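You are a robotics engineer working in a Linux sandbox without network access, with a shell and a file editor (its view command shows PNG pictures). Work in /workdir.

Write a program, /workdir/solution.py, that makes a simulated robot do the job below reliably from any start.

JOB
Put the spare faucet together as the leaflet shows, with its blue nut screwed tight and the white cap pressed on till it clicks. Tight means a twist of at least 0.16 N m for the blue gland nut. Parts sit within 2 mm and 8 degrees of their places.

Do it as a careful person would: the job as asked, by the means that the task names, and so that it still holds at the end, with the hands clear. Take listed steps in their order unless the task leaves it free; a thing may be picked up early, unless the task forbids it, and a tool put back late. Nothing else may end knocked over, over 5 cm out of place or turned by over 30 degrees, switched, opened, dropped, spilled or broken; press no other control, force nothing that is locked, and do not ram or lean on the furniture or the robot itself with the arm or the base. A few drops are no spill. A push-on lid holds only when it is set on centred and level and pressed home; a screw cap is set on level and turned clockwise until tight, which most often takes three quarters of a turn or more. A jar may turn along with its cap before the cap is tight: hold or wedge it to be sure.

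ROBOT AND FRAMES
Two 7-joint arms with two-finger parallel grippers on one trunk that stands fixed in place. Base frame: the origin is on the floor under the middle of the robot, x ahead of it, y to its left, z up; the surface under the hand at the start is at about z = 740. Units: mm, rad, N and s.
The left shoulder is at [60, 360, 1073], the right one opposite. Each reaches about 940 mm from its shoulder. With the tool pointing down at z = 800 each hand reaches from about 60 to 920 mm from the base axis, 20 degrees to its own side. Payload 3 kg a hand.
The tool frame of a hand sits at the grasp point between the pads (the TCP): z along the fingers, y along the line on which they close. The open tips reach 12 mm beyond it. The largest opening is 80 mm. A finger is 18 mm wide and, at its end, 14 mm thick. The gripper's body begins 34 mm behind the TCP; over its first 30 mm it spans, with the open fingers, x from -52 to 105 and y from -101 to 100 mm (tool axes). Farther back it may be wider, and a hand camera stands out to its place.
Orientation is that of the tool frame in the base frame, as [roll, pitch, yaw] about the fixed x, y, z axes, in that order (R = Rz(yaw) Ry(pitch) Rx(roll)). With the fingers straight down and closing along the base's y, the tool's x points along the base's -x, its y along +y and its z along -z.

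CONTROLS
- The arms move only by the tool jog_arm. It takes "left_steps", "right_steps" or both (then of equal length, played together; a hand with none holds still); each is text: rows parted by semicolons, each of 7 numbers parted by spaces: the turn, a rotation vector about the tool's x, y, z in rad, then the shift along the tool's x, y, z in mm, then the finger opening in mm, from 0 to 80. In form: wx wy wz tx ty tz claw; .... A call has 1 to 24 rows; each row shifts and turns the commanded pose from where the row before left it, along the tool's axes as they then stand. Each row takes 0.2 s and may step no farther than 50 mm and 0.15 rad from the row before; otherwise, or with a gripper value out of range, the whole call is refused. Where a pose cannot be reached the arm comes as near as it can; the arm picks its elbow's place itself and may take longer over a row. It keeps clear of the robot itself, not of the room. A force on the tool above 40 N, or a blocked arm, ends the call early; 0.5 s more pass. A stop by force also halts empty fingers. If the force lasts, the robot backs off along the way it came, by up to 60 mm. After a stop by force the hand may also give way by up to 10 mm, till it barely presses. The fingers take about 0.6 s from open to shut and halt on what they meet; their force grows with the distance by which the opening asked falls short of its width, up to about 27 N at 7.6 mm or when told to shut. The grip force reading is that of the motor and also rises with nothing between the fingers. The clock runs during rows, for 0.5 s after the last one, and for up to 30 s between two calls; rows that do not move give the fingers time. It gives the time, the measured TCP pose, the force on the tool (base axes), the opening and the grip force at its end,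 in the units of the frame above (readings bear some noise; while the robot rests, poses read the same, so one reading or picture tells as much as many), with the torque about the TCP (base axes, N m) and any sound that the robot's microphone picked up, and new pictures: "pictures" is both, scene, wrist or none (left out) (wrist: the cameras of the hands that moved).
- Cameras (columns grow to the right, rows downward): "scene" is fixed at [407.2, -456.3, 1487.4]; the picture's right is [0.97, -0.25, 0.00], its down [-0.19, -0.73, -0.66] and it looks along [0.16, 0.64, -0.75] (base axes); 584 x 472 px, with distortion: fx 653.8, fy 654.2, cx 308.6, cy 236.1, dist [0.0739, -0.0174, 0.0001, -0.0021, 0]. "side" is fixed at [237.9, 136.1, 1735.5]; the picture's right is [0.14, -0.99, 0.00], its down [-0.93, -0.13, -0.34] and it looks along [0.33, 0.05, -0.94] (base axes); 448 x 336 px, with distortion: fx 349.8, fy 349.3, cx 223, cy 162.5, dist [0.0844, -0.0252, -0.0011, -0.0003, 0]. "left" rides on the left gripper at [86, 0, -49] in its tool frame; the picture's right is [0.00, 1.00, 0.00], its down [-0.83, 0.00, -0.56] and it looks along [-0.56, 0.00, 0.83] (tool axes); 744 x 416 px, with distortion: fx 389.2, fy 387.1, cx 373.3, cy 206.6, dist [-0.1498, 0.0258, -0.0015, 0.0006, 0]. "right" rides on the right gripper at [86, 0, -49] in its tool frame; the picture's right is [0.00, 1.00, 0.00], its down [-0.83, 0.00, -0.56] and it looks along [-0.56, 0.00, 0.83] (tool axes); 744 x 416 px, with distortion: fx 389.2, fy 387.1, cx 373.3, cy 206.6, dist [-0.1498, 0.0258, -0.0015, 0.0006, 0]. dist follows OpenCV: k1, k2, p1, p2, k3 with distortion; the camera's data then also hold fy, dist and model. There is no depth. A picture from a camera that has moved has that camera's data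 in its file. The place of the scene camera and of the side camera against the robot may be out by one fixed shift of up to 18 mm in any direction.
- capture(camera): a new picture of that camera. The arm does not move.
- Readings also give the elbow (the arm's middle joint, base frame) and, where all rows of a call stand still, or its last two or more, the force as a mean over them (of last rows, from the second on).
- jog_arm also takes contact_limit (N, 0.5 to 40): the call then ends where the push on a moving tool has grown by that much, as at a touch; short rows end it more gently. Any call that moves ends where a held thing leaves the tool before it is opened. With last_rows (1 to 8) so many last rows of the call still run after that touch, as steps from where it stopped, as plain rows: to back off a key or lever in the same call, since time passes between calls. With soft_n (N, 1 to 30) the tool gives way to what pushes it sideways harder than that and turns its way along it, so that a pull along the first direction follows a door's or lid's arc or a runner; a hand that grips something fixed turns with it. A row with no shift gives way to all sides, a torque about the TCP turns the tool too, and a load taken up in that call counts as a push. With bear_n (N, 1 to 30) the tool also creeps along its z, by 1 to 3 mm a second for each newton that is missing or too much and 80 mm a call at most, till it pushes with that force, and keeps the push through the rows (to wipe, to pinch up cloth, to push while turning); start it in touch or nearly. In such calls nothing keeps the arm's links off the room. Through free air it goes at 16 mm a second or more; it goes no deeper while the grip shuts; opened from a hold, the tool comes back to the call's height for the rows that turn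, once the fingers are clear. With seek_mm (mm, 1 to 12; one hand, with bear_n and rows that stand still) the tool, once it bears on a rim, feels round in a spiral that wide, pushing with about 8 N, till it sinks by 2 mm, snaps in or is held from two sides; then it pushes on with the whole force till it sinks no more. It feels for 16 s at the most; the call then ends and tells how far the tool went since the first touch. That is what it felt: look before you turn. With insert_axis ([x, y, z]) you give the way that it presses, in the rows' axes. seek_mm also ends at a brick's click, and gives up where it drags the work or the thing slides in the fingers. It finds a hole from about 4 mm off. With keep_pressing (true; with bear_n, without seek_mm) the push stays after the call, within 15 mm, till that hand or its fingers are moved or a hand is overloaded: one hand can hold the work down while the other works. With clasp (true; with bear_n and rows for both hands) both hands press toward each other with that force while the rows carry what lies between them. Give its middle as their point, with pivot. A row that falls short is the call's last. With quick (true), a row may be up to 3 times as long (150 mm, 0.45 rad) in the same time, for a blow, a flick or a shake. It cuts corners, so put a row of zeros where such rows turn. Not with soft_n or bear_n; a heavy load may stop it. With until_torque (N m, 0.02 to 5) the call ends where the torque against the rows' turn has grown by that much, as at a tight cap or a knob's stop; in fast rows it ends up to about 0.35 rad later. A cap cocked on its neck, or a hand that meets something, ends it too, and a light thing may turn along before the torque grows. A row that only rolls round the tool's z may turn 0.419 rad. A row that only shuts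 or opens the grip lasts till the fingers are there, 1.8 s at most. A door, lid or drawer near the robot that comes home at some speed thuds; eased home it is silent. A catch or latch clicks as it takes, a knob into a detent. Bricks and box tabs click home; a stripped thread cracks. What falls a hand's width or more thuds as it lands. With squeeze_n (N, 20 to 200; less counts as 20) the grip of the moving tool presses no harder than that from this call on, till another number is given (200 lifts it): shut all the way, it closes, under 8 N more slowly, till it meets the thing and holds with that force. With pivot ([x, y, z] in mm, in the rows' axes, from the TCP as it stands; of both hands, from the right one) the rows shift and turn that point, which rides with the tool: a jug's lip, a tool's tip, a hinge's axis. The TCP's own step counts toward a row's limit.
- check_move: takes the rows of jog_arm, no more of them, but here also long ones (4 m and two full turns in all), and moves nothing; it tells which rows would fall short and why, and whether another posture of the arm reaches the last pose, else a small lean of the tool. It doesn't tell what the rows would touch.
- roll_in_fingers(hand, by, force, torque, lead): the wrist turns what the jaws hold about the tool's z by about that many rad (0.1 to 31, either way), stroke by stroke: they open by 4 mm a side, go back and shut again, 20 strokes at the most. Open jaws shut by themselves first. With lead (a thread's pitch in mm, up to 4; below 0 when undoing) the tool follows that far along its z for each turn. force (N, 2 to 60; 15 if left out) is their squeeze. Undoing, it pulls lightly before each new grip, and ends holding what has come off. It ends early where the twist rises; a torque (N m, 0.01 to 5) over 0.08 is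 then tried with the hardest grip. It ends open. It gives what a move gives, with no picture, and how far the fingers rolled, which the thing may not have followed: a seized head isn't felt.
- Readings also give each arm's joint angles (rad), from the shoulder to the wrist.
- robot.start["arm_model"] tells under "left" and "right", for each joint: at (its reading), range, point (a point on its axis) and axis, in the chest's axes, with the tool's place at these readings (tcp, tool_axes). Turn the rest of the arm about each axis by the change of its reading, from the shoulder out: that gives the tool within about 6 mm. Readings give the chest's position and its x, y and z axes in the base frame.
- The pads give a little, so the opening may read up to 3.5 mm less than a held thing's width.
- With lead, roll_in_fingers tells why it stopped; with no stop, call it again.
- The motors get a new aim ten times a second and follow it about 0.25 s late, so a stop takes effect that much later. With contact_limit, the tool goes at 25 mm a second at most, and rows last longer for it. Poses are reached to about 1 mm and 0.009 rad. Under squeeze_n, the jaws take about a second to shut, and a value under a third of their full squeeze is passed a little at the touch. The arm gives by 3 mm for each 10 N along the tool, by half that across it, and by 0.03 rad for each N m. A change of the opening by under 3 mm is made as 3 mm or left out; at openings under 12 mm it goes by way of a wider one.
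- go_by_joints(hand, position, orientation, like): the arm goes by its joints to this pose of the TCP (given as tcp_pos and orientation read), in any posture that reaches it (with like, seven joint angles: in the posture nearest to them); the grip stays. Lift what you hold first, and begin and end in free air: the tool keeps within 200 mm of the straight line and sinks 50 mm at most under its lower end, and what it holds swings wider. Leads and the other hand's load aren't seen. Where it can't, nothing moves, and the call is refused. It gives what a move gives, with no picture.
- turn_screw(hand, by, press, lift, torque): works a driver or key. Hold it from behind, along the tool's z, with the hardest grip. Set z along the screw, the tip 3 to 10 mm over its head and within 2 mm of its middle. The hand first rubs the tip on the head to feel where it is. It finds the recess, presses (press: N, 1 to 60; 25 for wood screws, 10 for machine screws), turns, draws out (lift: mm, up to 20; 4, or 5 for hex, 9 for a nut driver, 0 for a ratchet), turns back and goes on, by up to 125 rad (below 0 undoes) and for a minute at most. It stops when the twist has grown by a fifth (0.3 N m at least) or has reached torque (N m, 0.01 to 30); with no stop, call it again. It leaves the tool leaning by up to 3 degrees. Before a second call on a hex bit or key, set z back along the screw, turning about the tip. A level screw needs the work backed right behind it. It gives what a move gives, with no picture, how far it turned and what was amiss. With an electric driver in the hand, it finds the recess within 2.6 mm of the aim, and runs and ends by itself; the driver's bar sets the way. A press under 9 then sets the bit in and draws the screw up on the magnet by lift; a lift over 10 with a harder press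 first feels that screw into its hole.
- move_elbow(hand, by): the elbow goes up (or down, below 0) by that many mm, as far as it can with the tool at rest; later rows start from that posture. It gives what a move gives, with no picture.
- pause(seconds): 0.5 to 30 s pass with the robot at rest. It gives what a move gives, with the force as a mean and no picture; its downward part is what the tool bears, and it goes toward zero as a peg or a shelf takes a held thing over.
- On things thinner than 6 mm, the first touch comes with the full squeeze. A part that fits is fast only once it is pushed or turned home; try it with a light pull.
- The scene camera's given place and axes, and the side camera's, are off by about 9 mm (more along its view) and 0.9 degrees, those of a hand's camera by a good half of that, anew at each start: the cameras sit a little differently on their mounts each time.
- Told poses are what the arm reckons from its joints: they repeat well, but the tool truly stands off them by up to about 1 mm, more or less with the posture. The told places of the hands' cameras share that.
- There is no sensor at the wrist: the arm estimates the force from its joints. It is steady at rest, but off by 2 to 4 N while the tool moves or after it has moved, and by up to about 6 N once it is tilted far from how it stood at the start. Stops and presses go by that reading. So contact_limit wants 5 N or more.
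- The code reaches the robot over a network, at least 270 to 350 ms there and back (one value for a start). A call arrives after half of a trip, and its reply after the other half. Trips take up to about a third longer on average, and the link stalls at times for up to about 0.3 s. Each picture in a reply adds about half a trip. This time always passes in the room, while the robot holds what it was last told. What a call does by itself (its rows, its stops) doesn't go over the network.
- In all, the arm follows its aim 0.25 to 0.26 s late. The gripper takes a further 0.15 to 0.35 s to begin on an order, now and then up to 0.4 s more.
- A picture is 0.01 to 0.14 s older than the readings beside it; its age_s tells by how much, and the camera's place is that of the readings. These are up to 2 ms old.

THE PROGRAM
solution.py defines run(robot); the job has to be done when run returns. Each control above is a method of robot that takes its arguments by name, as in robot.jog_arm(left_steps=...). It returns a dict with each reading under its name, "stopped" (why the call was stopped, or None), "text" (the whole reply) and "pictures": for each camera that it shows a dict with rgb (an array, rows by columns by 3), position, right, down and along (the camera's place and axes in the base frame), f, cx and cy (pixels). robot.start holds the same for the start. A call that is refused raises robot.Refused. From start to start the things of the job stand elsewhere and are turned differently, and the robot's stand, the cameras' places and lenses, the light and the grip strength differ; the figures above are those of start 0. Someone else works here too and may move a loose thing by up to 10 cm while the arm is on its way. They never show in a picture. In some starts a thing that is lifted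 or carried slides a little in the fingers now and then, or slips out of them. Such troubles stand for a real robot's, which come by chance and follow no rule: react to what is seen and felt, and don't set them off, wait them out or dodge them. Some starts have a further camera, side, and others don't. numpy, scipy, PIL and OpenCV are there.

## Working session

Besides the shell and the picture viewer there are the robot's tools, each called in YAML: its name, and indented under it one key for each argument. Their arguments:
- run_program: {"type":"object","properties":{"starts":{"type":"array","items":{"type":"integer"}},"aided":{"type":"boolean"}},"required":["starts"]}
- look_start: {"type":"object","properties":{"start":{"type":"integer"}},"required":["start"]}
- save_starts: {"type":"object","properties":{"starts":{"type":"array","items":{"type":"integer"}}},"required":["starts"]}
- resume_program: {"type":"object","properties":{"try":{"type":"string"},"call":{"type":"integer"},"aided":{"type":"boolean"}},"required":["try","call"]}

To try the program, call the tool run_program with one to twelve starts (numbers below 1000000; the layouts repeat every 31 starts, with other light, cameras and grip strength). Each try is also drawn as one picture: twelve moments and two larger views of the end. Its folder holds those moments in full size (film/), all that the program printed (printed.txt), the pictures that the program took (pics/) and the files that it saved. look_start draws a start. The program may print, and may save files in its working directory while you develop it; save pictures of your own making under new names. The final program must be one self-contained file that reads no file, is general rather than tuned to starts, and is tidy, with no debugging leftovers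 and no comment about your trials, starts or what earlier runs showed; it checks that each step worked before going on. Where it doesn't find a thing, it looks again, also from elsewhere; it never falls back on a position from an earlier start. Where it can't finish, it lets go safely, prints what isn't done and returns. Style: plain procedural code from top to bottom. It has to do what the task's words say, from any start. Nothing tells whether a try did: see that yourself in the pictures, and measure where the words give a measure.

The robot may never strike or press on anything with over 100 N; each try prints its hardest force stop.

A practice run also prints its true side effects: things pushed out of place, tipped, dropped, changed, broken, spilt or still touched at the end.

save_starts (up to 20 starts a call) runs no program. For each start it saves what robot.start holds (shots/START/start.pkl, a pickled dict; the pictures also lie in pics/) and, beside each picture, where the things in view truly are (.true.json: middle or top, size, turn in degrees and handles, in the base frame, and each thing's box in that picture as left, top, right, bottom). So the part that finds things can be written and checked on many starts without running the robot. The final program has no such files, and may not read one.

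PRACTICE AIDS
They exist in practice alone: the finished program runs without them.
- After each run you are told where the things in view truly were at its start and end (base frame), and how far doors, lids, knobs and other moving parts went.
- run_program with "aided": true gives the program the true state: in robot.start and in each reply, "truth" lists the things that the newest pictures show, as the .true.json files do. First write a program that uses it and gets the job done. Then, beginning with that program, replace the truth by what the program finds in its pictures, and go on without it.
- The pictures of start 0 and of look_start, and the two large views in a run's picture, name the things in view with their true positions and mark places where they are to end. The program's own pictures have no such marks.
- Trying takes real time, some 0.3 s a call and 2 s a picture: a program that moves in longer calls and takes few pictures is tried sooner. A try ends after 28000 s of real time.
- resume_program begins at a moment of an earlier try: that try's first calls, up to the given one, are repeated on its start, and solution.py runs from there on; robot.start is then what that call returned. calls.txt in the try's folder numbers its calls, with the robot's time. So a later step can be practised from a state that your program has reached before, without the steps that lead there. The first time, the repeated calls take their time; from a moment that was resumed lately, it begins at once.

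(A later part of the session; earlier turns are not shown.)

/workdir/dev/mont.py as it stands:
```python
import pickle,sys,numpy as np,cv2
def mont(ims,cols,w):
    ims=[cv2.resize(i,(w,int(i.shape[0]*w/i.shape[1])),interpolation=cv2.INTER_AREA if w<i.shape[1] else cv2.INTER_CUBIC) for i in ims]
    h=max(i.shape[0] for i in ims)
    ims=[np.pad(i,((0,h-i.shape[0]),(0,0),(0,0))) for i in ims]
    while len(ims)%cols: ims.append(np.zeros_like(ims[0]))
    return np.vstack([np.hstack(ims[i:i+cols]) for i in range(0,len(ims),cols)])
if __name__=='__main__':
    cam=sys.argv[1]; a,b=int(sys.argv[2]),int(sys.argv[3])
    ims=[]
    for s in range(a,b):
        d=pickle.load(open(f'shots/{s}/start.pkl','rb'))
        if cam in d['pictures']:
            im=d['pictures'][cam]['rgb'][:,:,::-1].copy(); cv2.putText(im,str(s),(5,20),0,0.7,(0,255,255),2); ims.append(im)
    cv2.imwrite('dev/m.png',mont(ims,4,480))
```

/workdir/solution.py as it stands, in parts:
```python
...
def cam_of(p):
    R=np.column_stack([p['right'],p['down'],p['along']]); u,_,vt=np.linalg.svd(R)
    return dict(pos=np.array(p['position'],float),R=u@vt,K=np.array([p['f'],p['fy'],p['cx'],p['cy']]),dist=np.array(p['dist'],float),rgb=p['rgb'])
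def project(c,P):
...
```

View /workdir/dev/m.png

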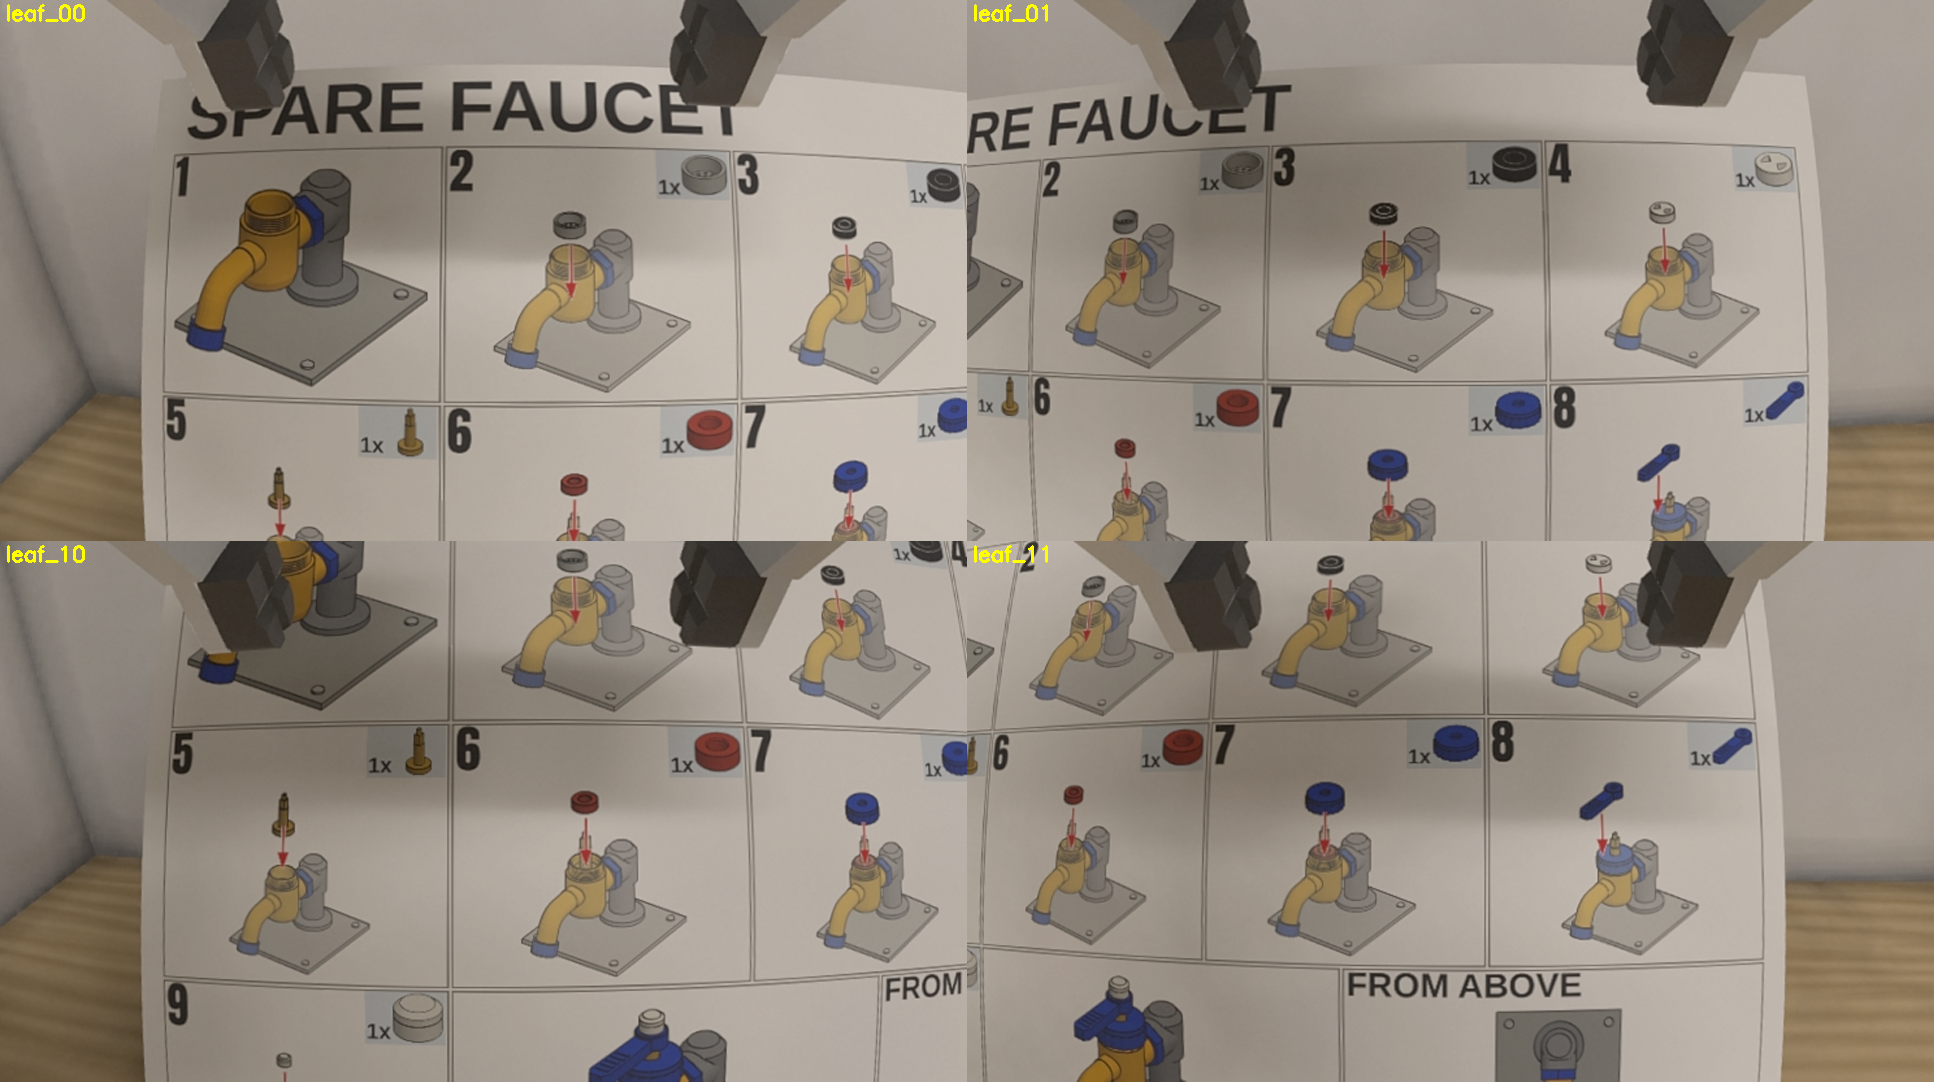

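```bash
cd /workdir; python - <<'EOF'
import pickle,cv2,numpy as np,sys
sys.path.insert(0,'dev')
from mont import mont
d=pickle.load(open('runs/004_start2/leaf_01.pkl','rb')); im=list(d['pictures'].values())[0]['rgb'][::-1,::-1,::-1]
a=cv2.resize(im[105:290,450:660],None,fx=4.5,fy=4.5,interpolation=cv2.INTER_CUBIC)
ims=[a]
for n in ['disc_top','disc_obl']:
    import glob
    f=glob.glob(f'runs/005_start2/*{n}.pkl')[0]; d=pickle.load(open(f,'rb')); im=list(d['pictures'].values())[0]['rgb'][::-1,::-1,::-1]
    ims.append(cv2.resize(im[208-90:208+90,372-90:372+90],(472,472),interpolation=cv2.INTER_CUBIC))
H=max(i.shape[0] for i in ims)
cv2.imwrite('dev/m.png',np.hstack([np.pad(i,((0,H-i.shape[0]),(0,0),(0,0))) for i in ims]))
EOF
```

```text
(no output)
```

View /workdir/dev/m.png

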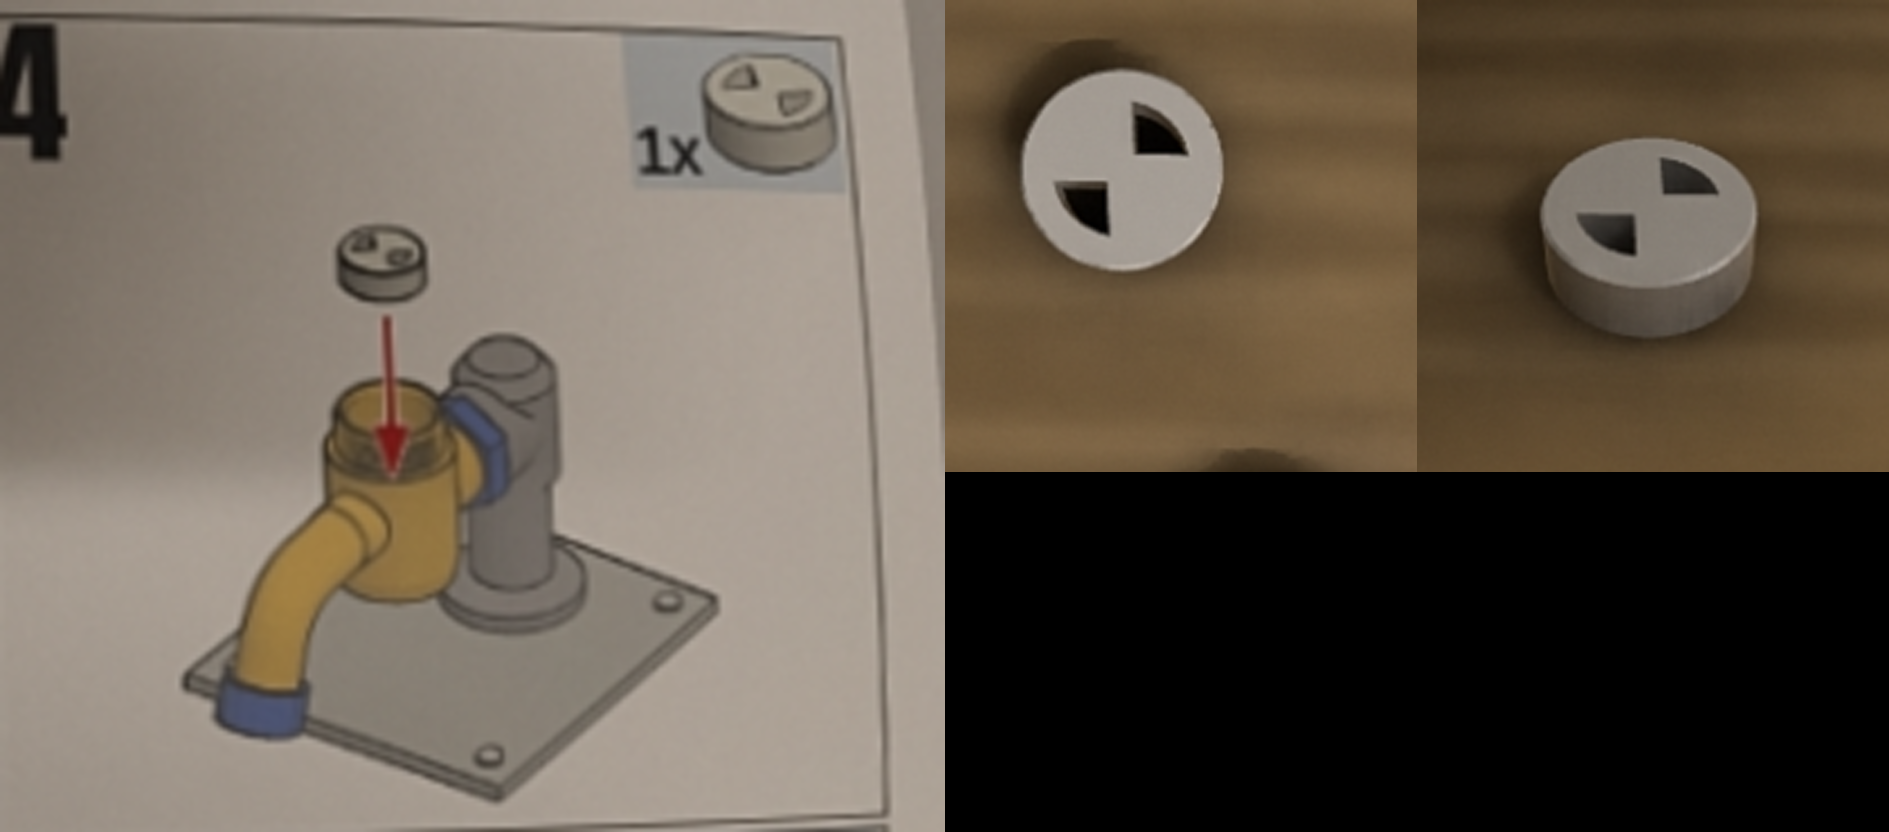

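```bash
cd /workdir; cat > dev/t_masks.py <<'EOF'
import sys,glob; sys.path.insert(0,'dev')
from geo import *
from mont import mont
def shades(rgb):
    im=np.log(cv2.GaussianBlur(rgb.astype(np.float32),(0,0),0.8)+6)
    t=np.dstack([im[...,1],im[...,0]-im[...,1],im[...,2]-im[...,1]])
    s=t[::4,::4].reshape(-1,3); s=s[(s[:,1]-s[:,2]>0.3)&(s[:,1]-s[:,2]<1.0)]
    return t-np.median(s,0)
def fam(t):
    r,b=t[...,1],t[...,2]
    blue=(b-r>1.0); red=(r>0.35)&(b>-0.3); brass=(b<-0.33)&(r>0.03); grey=(b-r>0.25)&~blue
    return grey,brass,red,blue
if __name__=='__main__':
    ims=[]
    for run in sys.argv[1:]:
        for k in (0,1):
            d=pickle.load(open(f'runs/{run}/ov{k}.pkl','rb'))
            for h in ('left','right'):
                rgb=d['pictures'][h]['rgb']; t=shades(rgb); o=(rgb[:,:,::-1]*0.9).astype(np.uint8)
                m=np.zeros_like(o)
                for mk,col in zip(fam(t),[(200,200,200),(0,200,255),(0,0,255),(255,80,0)]): m[mk]=col
                ims.append(np.vstack([o[::-1,::-1],m[::-1,::-1]]))
    cv2.imwrite('dev/m.png',mont(ims,4,500))
EOF
python dev/t_masks.py 007_start100 008_start117
```

```text
(no output)
```

View /workdir/dev/m.png

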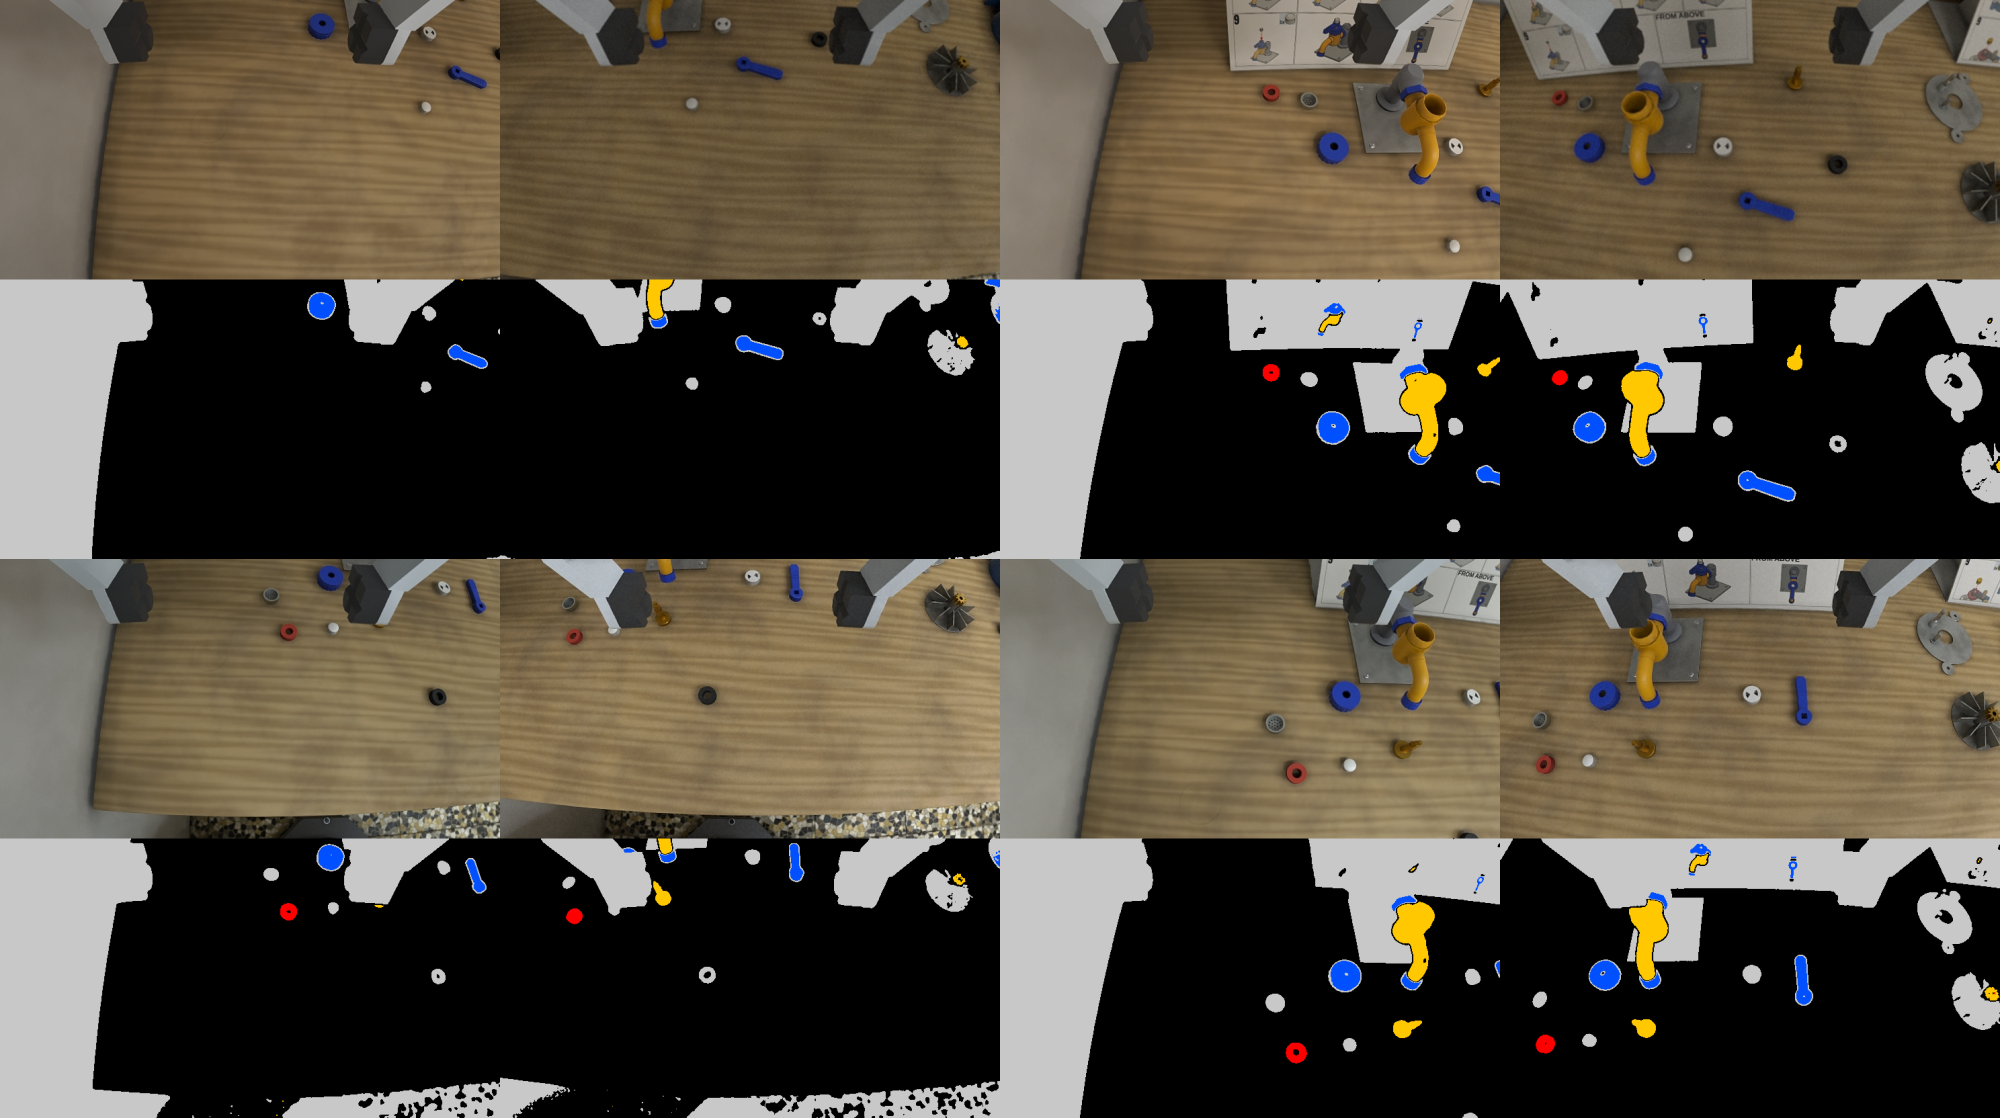

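```bash
mkdir -p /workdir/dev/src; cd /workdir/dev/src; cat > a_head.py <<'EOF'
"""Put the spare faucet together in the leaflet's order.

The left hand surveys the table, calibrates its camera on the faucet's bore and fits the parts
one by one. A part that it cannot take as it must go in is first moved to a free spot.
Lengths are in mm and angles in degrees, in the base frame unless said otherwise.
"""
import cv2
import numpy as np
from scipy import ndimage
from scipy.optimize import least_squares
from scipy.spatial.transform import Rotation

TABLE = 740.0
RIM = TABLE + 105.0          # top of the faucet's bore
CARRY = RIM + 90.0           # height of the TCP on the way
TIP = 12.25                  # the fingertips reach this far beyond the TCP
WRIST = 207.0                # from the TCP back to the point that limits the reach
REACH = 795.0
SHOULDER = {'left': np.array([60.0, 360.0]), 'right': np.array([60.0, -360.0])}
PARK = {'left': (400, 390, 1050), 'right': (360, -540, 1060)}
CAMERA = np.array([86.0, 0.0, -49.0])     # in the tool frame
SIGHT = np.array([-0.563, 0.0, 0.827])
CELL, MAP_CORNER, MAP_SIZE = 5.0, np.array([330.0, -480.0]), (160, 240)

# In the leaflet's order. drums: (radius, from, to) over the part's foot; tone: log brightness,
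# red and blue against the wood; tips: height of the fingertips over the foot in the grip;
# width: the opening then; seat: height of the foot against the rim when fitted.
PARTS = {
    'strainer': dict(colour='grey', tone=(-0.3, -0.17, 0.3), drums=[(14, 0, 12)], tips=6, width=26.5, seat=-51),
    'seat ring': dict(colour='grey', tone=(-1.0, -0.16, 0.33), drums=[(14, 0, 11)], tips=5.5, width=26.5, seat=-39),
    'disc': dict(colour='grey', tone=(0.55, -0.17, 0.31), drums=[(14, 0, 11)], tips=5.5, width=26.5, seat=-28),
    'spindle': dict(colour='brass', tone=(-0.6, 0.26, -1.1), tips=21, width=11, seat=-17,
                    drums=[(14, 0, 8), (6, 8, 33), (4.6, 33, 45), (2.8, 45, 53)]),
    'packing ring': dict(colour='red', tone=(-1.0, 0.8, 0.1), drums=[(14, 0, 11)], tips=5.5, width=26.5, seat=-9),
    'nut': dict(colour='blue', tone=(-0.65, -0.55, 1.27), drums=[(22.5, 0, 17)], tips=6, width=43.7, seat=-10),
    'lever': dict(colour='blue', tone=(-0.65, -0.55, 1.27), drums=[(11.5, 0, 12)], tips=2.5, width=22, seat=16),
    'cap': dict(colour='grey', tone=(0.55, -0.17, 0.31), drums=[(9, 0, 12)], tips=4, width=17, seat=29),
}
HANDLE = (68.5, 7.5, 9.0)    # the lever's handle: length from the hub's middle, half width, height

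world = {}


class Trouble(Exception):
    """A step did not go as it should."""


EOF
cat > b_move.py <<'EOF'
# ---------------------------------------------------------------- moving

def spin(yaw):
    return Rotation.from_euler('z', yaw, degrees=True).as_matrix()


def frame(yaw, lean):
    """Tool axes with the fingers down; a positive lean points them away from the camera."""
    return spin(yaw) @ Rotation.from_euler('y', -lean, degrees=True).as_matrix() @ np.diag([-1.0, 1.0, -1.0])


def wrap(angle, period=360.0):
    return (angle + period / 2) % period - period / 2


def bearing(hand, p):
    x, y = np.asarray(p)[:2] - SHOULDER[hand]
    return np.degrees(np.arctan2(y, x))


def in_reach(hand, p, yaw, lean):
    """Whether the arm gets there without stretching fully or winding its last joint to the end."""
    wrist = np.asarray(p) - WRIST * frame(yaw, lean)[:, 2]
    limit = REACH - 0.25 * max(0.0, wrist[2] - 1130)
    return 290 < np.linalg.norm(wrist[:2] - SHOULDER[hand]) <= limit and abs(yaw - bearing(hand, wrist)) <= 135


def measured(hand):
    reply = world['reply']
    axes = Rotation.from_euler('xyz', reply[hand + '_orientation']).as_matrix()
    return np.array(reply[hand + '_tcp_pos'], float), axes


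def adopt_pose(hand):
    """Take the measured pose for the commanded one; the last joint tells how the wrist is wound."""
    p, axes = measured(hand)
    wound = bearing(hand, p) + np.degrees(world['reply'][hand + '_joint angles'][6])
    yaw = wound + wrap(np.degrees(np.arctan2(-axes[0, 1], axes[1, 1])) - wound)
    world[hand].update(p=p, axes=axes, yaw=yaw, lean=np.degrees(np.arcsin(-axes[2, 0])))


def jog(hand, rows, **options):
    """Play the rows and return why they were stopped, or None."""
    for first in range(0, len(rows), 24):
        text = '; '.join(' '.join(f'{v:.5f}' for v in [*row, world[hand]['opening']]) for row in rows[first:first + 24])
        world['reply'] = world['robot'].jog_arm(**{hand + '_steps': text}, **options)
        if world['reply']['stopped']:
            return world['reply']['stopped']
    return None


def move(hand, p, yaw=None, lean=None, touch=None, step=45.0):
    """Move straight. With touch (N) the move ends at a contact, and the result says if it did."""
    arm = world[hand]
    start = np.array([*arm['p'], arm['yaw'], arm['lean']])
    goal = np.array([*p, arm['yaw'] if yaw is None else yaw, arm['lean'] if lean is None else lean], float)
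    way = goal - start
    count = max(np.linalg.norm(way[:3]) / step, np.linalg.norm(way[3:]) / 7.0, 0.5)
    count = int(np.ceil(count if touch else 1.5 * count))
    rows, here, axes = [], arm['p'], arm['axes']
    for t in np.arange(1, count + 1) / count:
        pose = start + way * (t if touch else t * t * (3 - 2 * t))
        turned = frame(*pose[3:])
        rows.append([*Rotation.from_matrix(axes.T @ turned).as_rotvec(), *(axes.T @ (pose[:3] - here))])
        here, axes = pose[:3], turned
    stopped = jog(hand, rows, **({'contact_limit': touch} if touch else {}))
    if not stopped:
        arm.update(p=goal[:3], axes=axes, yaw=goal[3], lean=goal[4])
        if not touch and np.linalg.norm(measured(hand)[0] - goal[:3]) > 30:
            adopt_pose(hand)
            raise Trouble('the arm fell short of its aim')
        return False
    if touch and 'as much as was asked' in stopped:
        along = np.clip((measured(hand)[0] - start[:3]) @ way[:3] / (way[:3] @ way[:3]), 0, 1)
        arm['p'] = start[:3] + along * way[:3]
        return True
    adopt_pose(hand)
    raise Trouble(stopped)


def move_exactly(hand, p, yaw=None, lean=None):
    """Move in free air and take out what error is left."""
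    move(hand, p, yaw, lean)
    for _ in range(3):
        here, axes = measured(hand)
        twisted = Rotation.from_matrix(axes.T @ world[hand]['axes']).magnitude() > 0.012
        if np.linalg.norm((here - p) * (1, 1, 0.6)) < 0.5 and not twisted:
            break
        world[hand].update(p=here, axes=axes if twisted else world[hand]['axes'])
        move(hand, p)


def set_fingers(hand, opening):
    world[hand]['opening'] = float(np.clip(opening, 0, 80))
    jog(hand, [[0] * 6] * 2)
    return world['reply'][hand + '_opening']


def rise(hand):
    x, y, z = world[hand]['p']
    if z < CARRY - 1:
        move(hand, (x, y, CARRY))


def travel(hand, p, yaw, lean):
    """Go up, across and down, turning on the robot's side of the table if the way is tight."""
    rise(hand)
    arm = world[hand]
    start = np.array([*arm['p'], arm['yaw'], arm['lean']])
    goal = np.array([p[0], p[1], max(p[2], CARRY), yaw, lean])
    if 'fixed' in world:
        poses = start + np.linspace(0, 1, 15)[:, None] * (goal - start)
        room = [clearance(world['fixed'], pose[:3], *pose[3:], arm['opening']) for pose in poses]
        if min(room) < min(room[0], room[-1], 25) - 3:
            middle = (*(world['bore'][:2] + (-170, 0)), CARRY + 20)
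            move(hand, middle)
            move(hand, middle, yaw, lean)
    move(hand, goal[:3], yaw, lean)
    move_exactly(hand, np.array(p, float))


def park(hand):
    if np.linalg.norm(world[hand]['p'] - PARK[hand]) > 10:
        travel(hand, PARK[hand], bearing(hand, PARK[hand]), 0)


EOF
cat > c_see.py <<'EOF'
# ---------------------------------------------------------------- pictures

def shoot(hand):
    """A picture of the hand's camera, with its tones: log brightness, red and blue against the wood."""
    shot = world['robot'].capture(camera=hand)['pictures'][hand]
    u, _, vt = np.linalg.svd(np.column_stack([shot['right'], shot['down'], shot['along']]))
    soft = cv2.GaussianBlur(shot['rgb'].astype(np.float32), (0, 0), 0.7)
    red, green, blue = np.moveaxis(np.log(soft + 6), -1, 0)
    tones = np.dstack([green, red - green, blue - green])
    if 'wood' not in world[hand]:
        warmth = tones[..., 1] - tones[..., 2]
        world[hand]['wood'] = np.median(tones[(warmth > 0.3) & (warmth < 1.0)], axis=0)
    told = np.array(shot['position'], float), u @ vt
    cam = dict(told=told, soft=soft, tones=tones - world[hand]['wood'], dist=np.array(shot['dist'], float),
               matrix=np.array([[shot['f'], 0, shot['cx']], [0, shot['fy'], shot['cy']], [0, 0, 1]]))
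    return mounted(cam, world[hand]['mount'])


def mounted(cam, mount):
    """The camera with its told place corrected by a shift and a turn on its mount."""
    position, axes = cam['told']
    return dict(cam, position=position + axes @ mount[:3], axes=axes @ Rotation.from_rotvec(mount[3:6]).as_matrix())


def project(cam, points):
    q = (np.asarray(points, float) - cam['position']) @ cam['axes']
    x, y = np.moveaxis(q[..., :2] / np.maximum(q[..., 2:], 1e-3), -1, 0)
    k1, k2, p1, p2, k3 = cam['dist']
    r2 = np.minimum(x * x + y * y, 4.0)
    k = 1 + r2 * (k1 + r2 * (k2 + r2 * k3))
    bent = np.stack([x * k + 2 * p1 * x * y + p2 * (r2 + 2 * x * x), y * k + p1 * (r2 + 2 * y * y) + 2 * p2 * x * y], -1)
    return bent * cam['matrix'].diagonal()[:2] + cam['matrix'][:2, 2]


def on_level(cam, pixels, z):
    """Where the rays of these pixels meet the height z."""
    flat = cv2.undistortPointsIter(np.asarray(pixels, float).reshape(-1, 1, 2), cam['matrix'], cam['dist'],
                                   None, None, (3, 30, 1e-8)).reshape(-1, 2)
    rays = np.c_[flat, np.ones(len(flat))] @ cam['axes'].T
    return cam['position'] + rays * ((z - cam['position'][2]) / rays[:, 2:])


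def sample(image, pixels):
    pixels = np.clip(pixels, -1e4, 1e4).astype(np.float32)
    return cv2.remap(image.astype(np.float32, copy=False), pixels[..., 0], pixels[..., 1], cv2.INTER_LINEAR)


def level_grid(corner, size, cell, z):
    x, y = np.meshgrid(*(corner[k] + cell * np.arange(size[k]) for k in (0, 1)), indexing='ij')
    return np.stack([x, y, np.full(x.shape, float(z))], -1)


def colour_masks(tones):
    red, blue = tones[..., 1], tones[..., 2]
    return {'grey': (blue - red > 0.25) & (blue - red <= 1.0), 'blue': blue - red > 1.0,
            'red': (red > 0.35) & (blue > -0.3), 'brass': (blue < -0.33) & (red > 0.03)}


def not_wood(tones):
    return np.any(list(colour_masks(tones).values()), axis=0)


def view_pose(target, distance, yaw, lean):
    """The pose from which the hand's camera has the target in the middle of its picture."""
    return np.asarray(target, float) - frame(yaw, lean) @ (CAMERA + distance * SIGHT), yaw, lean


def arc(radius, z, middle, half, count=40):
    """Points of a level circle about the origin, and their outward directions."""
    angles = np.radians(middle + np.linspace(-half, half, count))
    out = np.c_[np.cos(angles), np.sin(angles), np.zeros(count)]
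    return radius * out + (0, 0, z), out


def heading(cam, p):
    x, y = (p - cam['position'])[:2]
    return np.degrees(np.arctan2(y, x))


def find_edges(cam, points, out, image, mix, span):
    """Search across a model's edge for the steepest rise of the mixed channels.

    Returns the pixels found, the directions of the search and a weight for each.
    """
    pixels = project(cam, points)
    along = project(cam, points + 0.1 * np.cross((0, 0, 1), out)) - pixels
    along /= np.linalg.norm(along, axis=1, keepdims=True)
    across = along[:, ::-1] * (1, -1)
    across *= np.sign(np.sum(across * (project(cam, points + 0.1 * out) - pixels), axis=1, keepdims=True))
    steps = np.arange(-span - 2, span + 2.01, 0.5)
    line = pixels[:, None] + across[:, None] * steps[:, None]
    profile = sum(sample(image, line + k * along[:, None]) for k in (-1, 0, 1)) / 3
    profile = np.sum(profile * np.reshape(mix, (-1, 1, 3)), axis=2)
    slope = (profile[:, 3:] - profile[:, :-3]) / 1.5
    best, row = 1 + np.argmax(slope[:, 1:-1], axis=1), np.arange(len(points))
    before, peak, after = (slope[row, best + k] for k in (-1, 0, 1))
    offset = steps[best] + 0.75 + np.clip(0.25 * (before - after) / np.minimum(before - 2 * peak + after, -1e-6), -0.5, 0.5)
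    inside = np.all((pixels > span + 3) & (pixels < np.array(image.shape[1::-1]) - span - 4), axis=1)
    good = inside & (peak >= np.maximum(before, after)) & (peak > 0.025)
    return pixels + across * offset[:, None], across, np.where(good, np.minimum(peak / 0.1, 1), 0)


def misfit(cam, points, edges):
    pixels, across, weight = edges
    return weight * np.sum((project(cam, points) - pixels) * across, axis=1)


def fit_edges(cam, pose, outline, spans):
    """Fit a pose (x, y, z, yaw) at its height to a picture. outline(cam, pose) gives the edges to go by."""
    pose = np.array(pose, float)
    for span in spans:
        points, out, image, mix = outline(cam, pose)
        edges = find_edges(cam, placed(points, pose), out @ spin(pose[3]).T, image, mix, span)
        free = [0, 1, 3] if np.abs(points[:, :2]).max() > 30 else [0, 1]
        change = np.eye(4)[free]
        fit = least_squares(lambda d: np.r_[misfit(cam, placed(points, pose + d @ change), edges), 0.05 * d],
                            np.zeros(len(free)), loss='cauchy', f_scale=0.5)
        pose += fit.x @ change
    close = np.abs(misfit(cam, placed(points, pose), edges)) < edges[2]
    return dict(pose=pose, cam=cam, points=points, edges=edges, quality=np.mean(close * edges[2]))


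def placed(points, pose):
    return points @ spin(pose[3]).T + pose[:3]


def solve_mount(sights):
    """The camera's mount, and the place of the one thing that all these fits show."""
    last = sights[-1]['pose']

    def errors(x):
        pose = np.r_[x[6:], last[2:]]
        seen = [misfit(mounted(s['cam'], x), placed(s['points'], pose), s['edges']) for s in sights]
        return np.concatenate(seen + [x[:3] / 2.7, x[3:6] / 0.0053])

    x = least_squares(errors, np.r_[np.zeros(6), last[:2]], loss='soft_l1', f_scale=0.5,
                      x_scale=[1, 1, 1, 0.01, 0.01, 0.01, 1, 1]).x
    return x[:6], np.r_[x[6:], last[2:]], np.mean(np.abs(errors(x)))


# ---------------------------------------------------------------- the faucet

def ring_kernel(inner, outer):
    radius = np.hypot(*np.mgrid[-22:23, -22:23])
    ring = np.clip(radius - inner + 0.5, 0, 1) * np.clip(outer - radius + 0.5, 0, 1)
    return (ring / ring.sum()).astype(np.float32)


def spot_bore(cam):
    """The likeliest place of an orange ring with a dark inside at the rim's height, and its score."""
    grid = level_grid((520, -120), (400, 480), 1.0, RIM)
    tones = sample(cam['tones'], project(cam, grid))
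    orange = colour_masks(tones)['brass'].astype(np.float32)
    slope = np.array(np.gradient(cv2.GaussianBlur(tones[..., 0], (0, 0), 0.7)))
    slope /= np.hypot(*slope) + 0.04
    out = np.mgrid[-22:23, -22:23] / (np.hypot(*np.mgrid[-22:23, -22:23]) + 1e-6)
    edge = sum(cv2.filter2D(slope[k], -1, (ring_kernel(14.8, 16.6) * out[k]).astype(np.float32)) for k in (0, 1))
    score = edge * cv2.filter2D(orange, -1, ring_kernel(13, 17.5)) ** 2
    best = np.unravel_index(score.argmax(), score.shape)
    return score[best], grid[best]


def rim_outline(cam, pose):
    """The rim's far outer edge, by its colour, and its near inner edge, by its brightness."""
    away = heading(cam, pose[:3])
    (far, far_out), (near, near_out) = arc(17.05, 0, away, 75), arc(15.5, 0, away + 180, 75)
    mix = np.repeat([[-0.01, 0, 0.01], [0.01, 0.007, 0]], 40, axis=0)
    return np.vstack([far, near]), np.vstack([far_out, near_out]), cam['soft'], mix


def slide_outline(cam, pose, outline, span):
    """The pose within span of this one at which the outline lies on the most edges."""
    points, out, image, mix = outline(cam, pose)
    points, out = placed(points, pose), out @ spin(pose[3]).T
    count = int(4 * span) + 1
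    shifts = level_grid((-span, -span), (count, count), 0.5, 0).reshape(-1, 1, 3)
    outer, inner = (sample(image, project(cam, points + shifts + side * out)) for side in (0.6, -0.6))
    score = np.tanh(np.sum((outer - inner) * mix, axis=2) / 0.1).mean(axis=1)
    return pose + np.r_[shifts[score.argmax(), 0], 0]


def calibrate_on_bore():
    """Look at the bore from several sides, which gives both its place and the camera's mount."""
    hand, sights = 'left', []
    bore = np.r_[world['bore'], 0]
    az = bearing(hand, bore)
    for offset, yaw in [((0, 0, 170), 0), ((0, 0, 110), 0), ((-20, -50, 80), 0), ((0, 0, 70), -80), ((0, 0, 70), 80),
                        ((0, 50, 60), 0), ((0, 0, 40), 0)]:
        p = bore[:3] + offset
        while not in_reach(hand, p, yaw, 0):
            p = p - spin(az)[:, 0] * 3
        move(hand, p, yaw, 0)
        cam = shoot(hand)
        sight = fit_edges(cam, slide_outline(cam, bore, rim_outline, 14), rim_outline, (4, 2.5, 2))
        if sight['quality'] > 0.3:
            sights.append(sight)
            world[hand]['mount'], bore, error = solve_mount(sights)
    if len(sights) < 5 or error > 0.6:
        raise Trouble('the bore was not seen well enough')
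    world['bore'] = bore[:3]


def faucet_points():
    """Points on the faucet's top and sides, as high as it gets with the parts fitted so far."""
    points = []
    for x, y, radius, top in [(0, 0, 23, 108), (28, 0, 20, 100), (55, 0, 20, 98), (-30, 0, 13, 88), (-50, 0, 13, 84),
                              (-70, 0, 15, 70)]:
        points += [arc(radius, z, 0, 180, 20)[0] + (x, y, 0) for z in np.linspace(5, top, 12)]
    points.append(level_grid((-15, -55), (14, 12), 10.0, 6).reshape(-1, 3))
    return np.vstack(points) + (*world['bore'][:2], TABLE)


def map_obstacles(cams):
    """Points on all that stands on the table besides the loose parts.

    What hides the wood is taken to rise away from the robot as steeply as the leaflet's stand.
    """
    grid = level_grid(MAP_CORNER, MAP_SIZE, CELL, TABLE)
    bare, hidden = np.zeros((2, *MAP_SIZE), bool)
    for cam in cams:
        pixels = project(cam, grid)
        seen = sample(~fingers_in(cam), pixels) > 0.9
        covered = sample(not_wood(cam['tones']), pixels) > 0.5
        bare |= seen & ~covered
        hidden |= seen & covered
    x, y = np.moveaxis(grid[..., :2] - world['bore'][:2], -1, 0)
    hidden &= ~bare & ~((x > -110) & (x < 120) & (np.abs(y) < 62))
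    for name, part in world['parts'].items():
        for point in part_points(name, part['pose'])[::7]:
            hidden &= np.hypot(*np.moveaxis(grid[..., :2] - point[:2], -1, 0)) > 15
    hidden = ndimage.binary_opening(ndimage.binary_closing(hidden, iterations=2), iterations=2)
    depth = np.zeros(MAP_SIZE)
    for row in range(1, MAP_SIZE[0]):
        depth[row] = (depth[row - 1] + CELL) * hidden[row]
    height = np.where(hidden, np.clip(1.75 * depth, 25, 330), 0)
    height[:, np.sum(hidden, axis=0) * CELL > 400] = 330
    lowest = ndimage.minimum_filter(height, 3)
    points = [grid[(height >= z) & (lowest < z)] + (0, 0, z) for z in np.arange(5, 331, 10)]
    world['fixed'] = np.vstack(points + [faucet_points()])
    world['bare'] = bare


def fingers_in(cam):
    """Where the picture shows the hand's own open fingers."""
    rows, columns = np.mgrid[:cam['tones'].shape[0], :cam['tones'].shape[1]]
    side = np.abs(columns - cam['matrix'][0, 2])
    return (rows > 0.72 * len(rows) + np.maximum(0, side - 250) * 0.5) & (side > 105)


# ---------------------------------------------------------------- the loose parts

def part_pieces(name):
    """The part as convex pieces, each given by points on its edges."""
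    pieces = [np.vstack([arc(radius, z, 0, 180, 37)[0] for z in ends]) for radius, *ends in PARTS[name]['drums']]
    if name == 'lever':
        length, half, height = HANDLE
        pieces.append(np.array([(x, y, z) for x in np.linspace(0, length, 15) for y in (-half, half) for z in (0, height)]))
    return pieces


def part_points(name, pose):
    return placed(np.vstack(part_pieces(name)), pose)


def silhouette(cam, pieces, corner, shape):
    mask = np.zeros(shape, np.uint8)
    for piece in pieces:
        hull = cv2.convexHull((project(cam, piece) - corner).astype(np.float32))
        cv2.fillConvexPoly(mask, np.round(hull * 16).astype(np.int32), 1, shift=4)
    return mask > 0


def match_blob(cam, name, blob, corner):
    """Stand the part where its silhouette covers the blob best; returns their overlap and the pose."""
    pixels = np.argwhere(blob)[:, ::-1] + corner
    middle = pixels.mean(axis=0)
    pieces, yaws = part_pieces(name), [0.0]
    if name == 'strainer':                # its polished side mirrors the wood
        pieces = [pieces[0] * (1, 1, 0.3) + (0, 0, 8.4)]
    if name == 'lever':
        spread = on_level(cam, pixels[::3], TABLE + 6)[:, :2]
        x, y = np.linalg.eigh(np.cov(spread.T))[1][:, 1]
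        yaws = np.degrees(np.arctan2(y, x)) + np.array([0, 180])
    results = []
    for yaw in yaws:
        pose = np.r_[on_level(cam, middle, TABLE + 8)[0, :2], TABLE, yaw]
        for _ in range(4):
            mask = silhouette(cam, [placed(piece, pose) for piece in pieces], corner, blob.shape)
            if not mask.any():
                break
            ends = on_level(cam, [middle, np.argwhere(mask)[:, ::-1].mean(axis=0) + corner], TABLE + 8)
            pose[:2] += (ends[0] - ends[1])[:2]
        results.append((np.sum(mask & blob) / np.sum(mask | blob), pose))
    return max(results, key=lambda result: result[0])


def spot_parts(cam):
    """The best match for each part among the blobs that have wood around them."""
    found, other = {}, not_wood(cam['tones'])
    for colour, mask in colour_masks(cam['tones']).items():
        mask = ndimage.binary_opening(ndimage.binary_fill_holes(ndimage.binary_closing(mask, iterations=2)))
        labels, _ = ndimage.label(mask)
        for label, box in enumerate(ndimage.find_objects(labels), 1):
            if any(s.start < 4 or s.stop > size - 4 for s, size in zip(box, mask.shape)):
                continue
            box = tuple(slice(max(0, s.start - 40), s.stop + 40) for s in box)
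            blob, corner = labels[box] == label, np.array([box[1].start, box[0].start])
            place = on_level(cam, np.argwhere(blob)[:, ::-1].mean(axis=0) + corner, TABLE + 8)[0]
            area = blob.sum() * (((place - cam['position']) @ cam['axes'][:, 2]) / cam['matrix'][0, 0]) ** 2
            around = ndimage.binary_dilation(blob, iterations=7) & ~ndimage.binary_dilation(blob, iterations=3)
            wood = around & ~other[box]
            if not 150 < area < 3500 or wood.sum() < 0.6 * around.sum() or not (300 < place[0] < 1000 and -400 < place[1] < 650):
                continue
            light = cam['tones'][box][..., 0]
            light = np.percentile(light[blob], 75) - np.percentile(light[wood], 75)
            for name, part in PARTS.items():
                if part['colour'] == colour:
                    score, pose = match_blob(cam, name, blob, corner)
                    if colour == 'grey':
                        score -= max(0, abs(light - part['tone'][0]) - 0.25)
                    if score > found.get(name, {'score': 0.55})['score']:
                        found[name] = dict(score=score, pose=pose, light=light)
    return found


def top_outline(name):
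    """The edges of the part that stand out against the table: the far side of its top, and the handle."""
    def outline(cam, pose):
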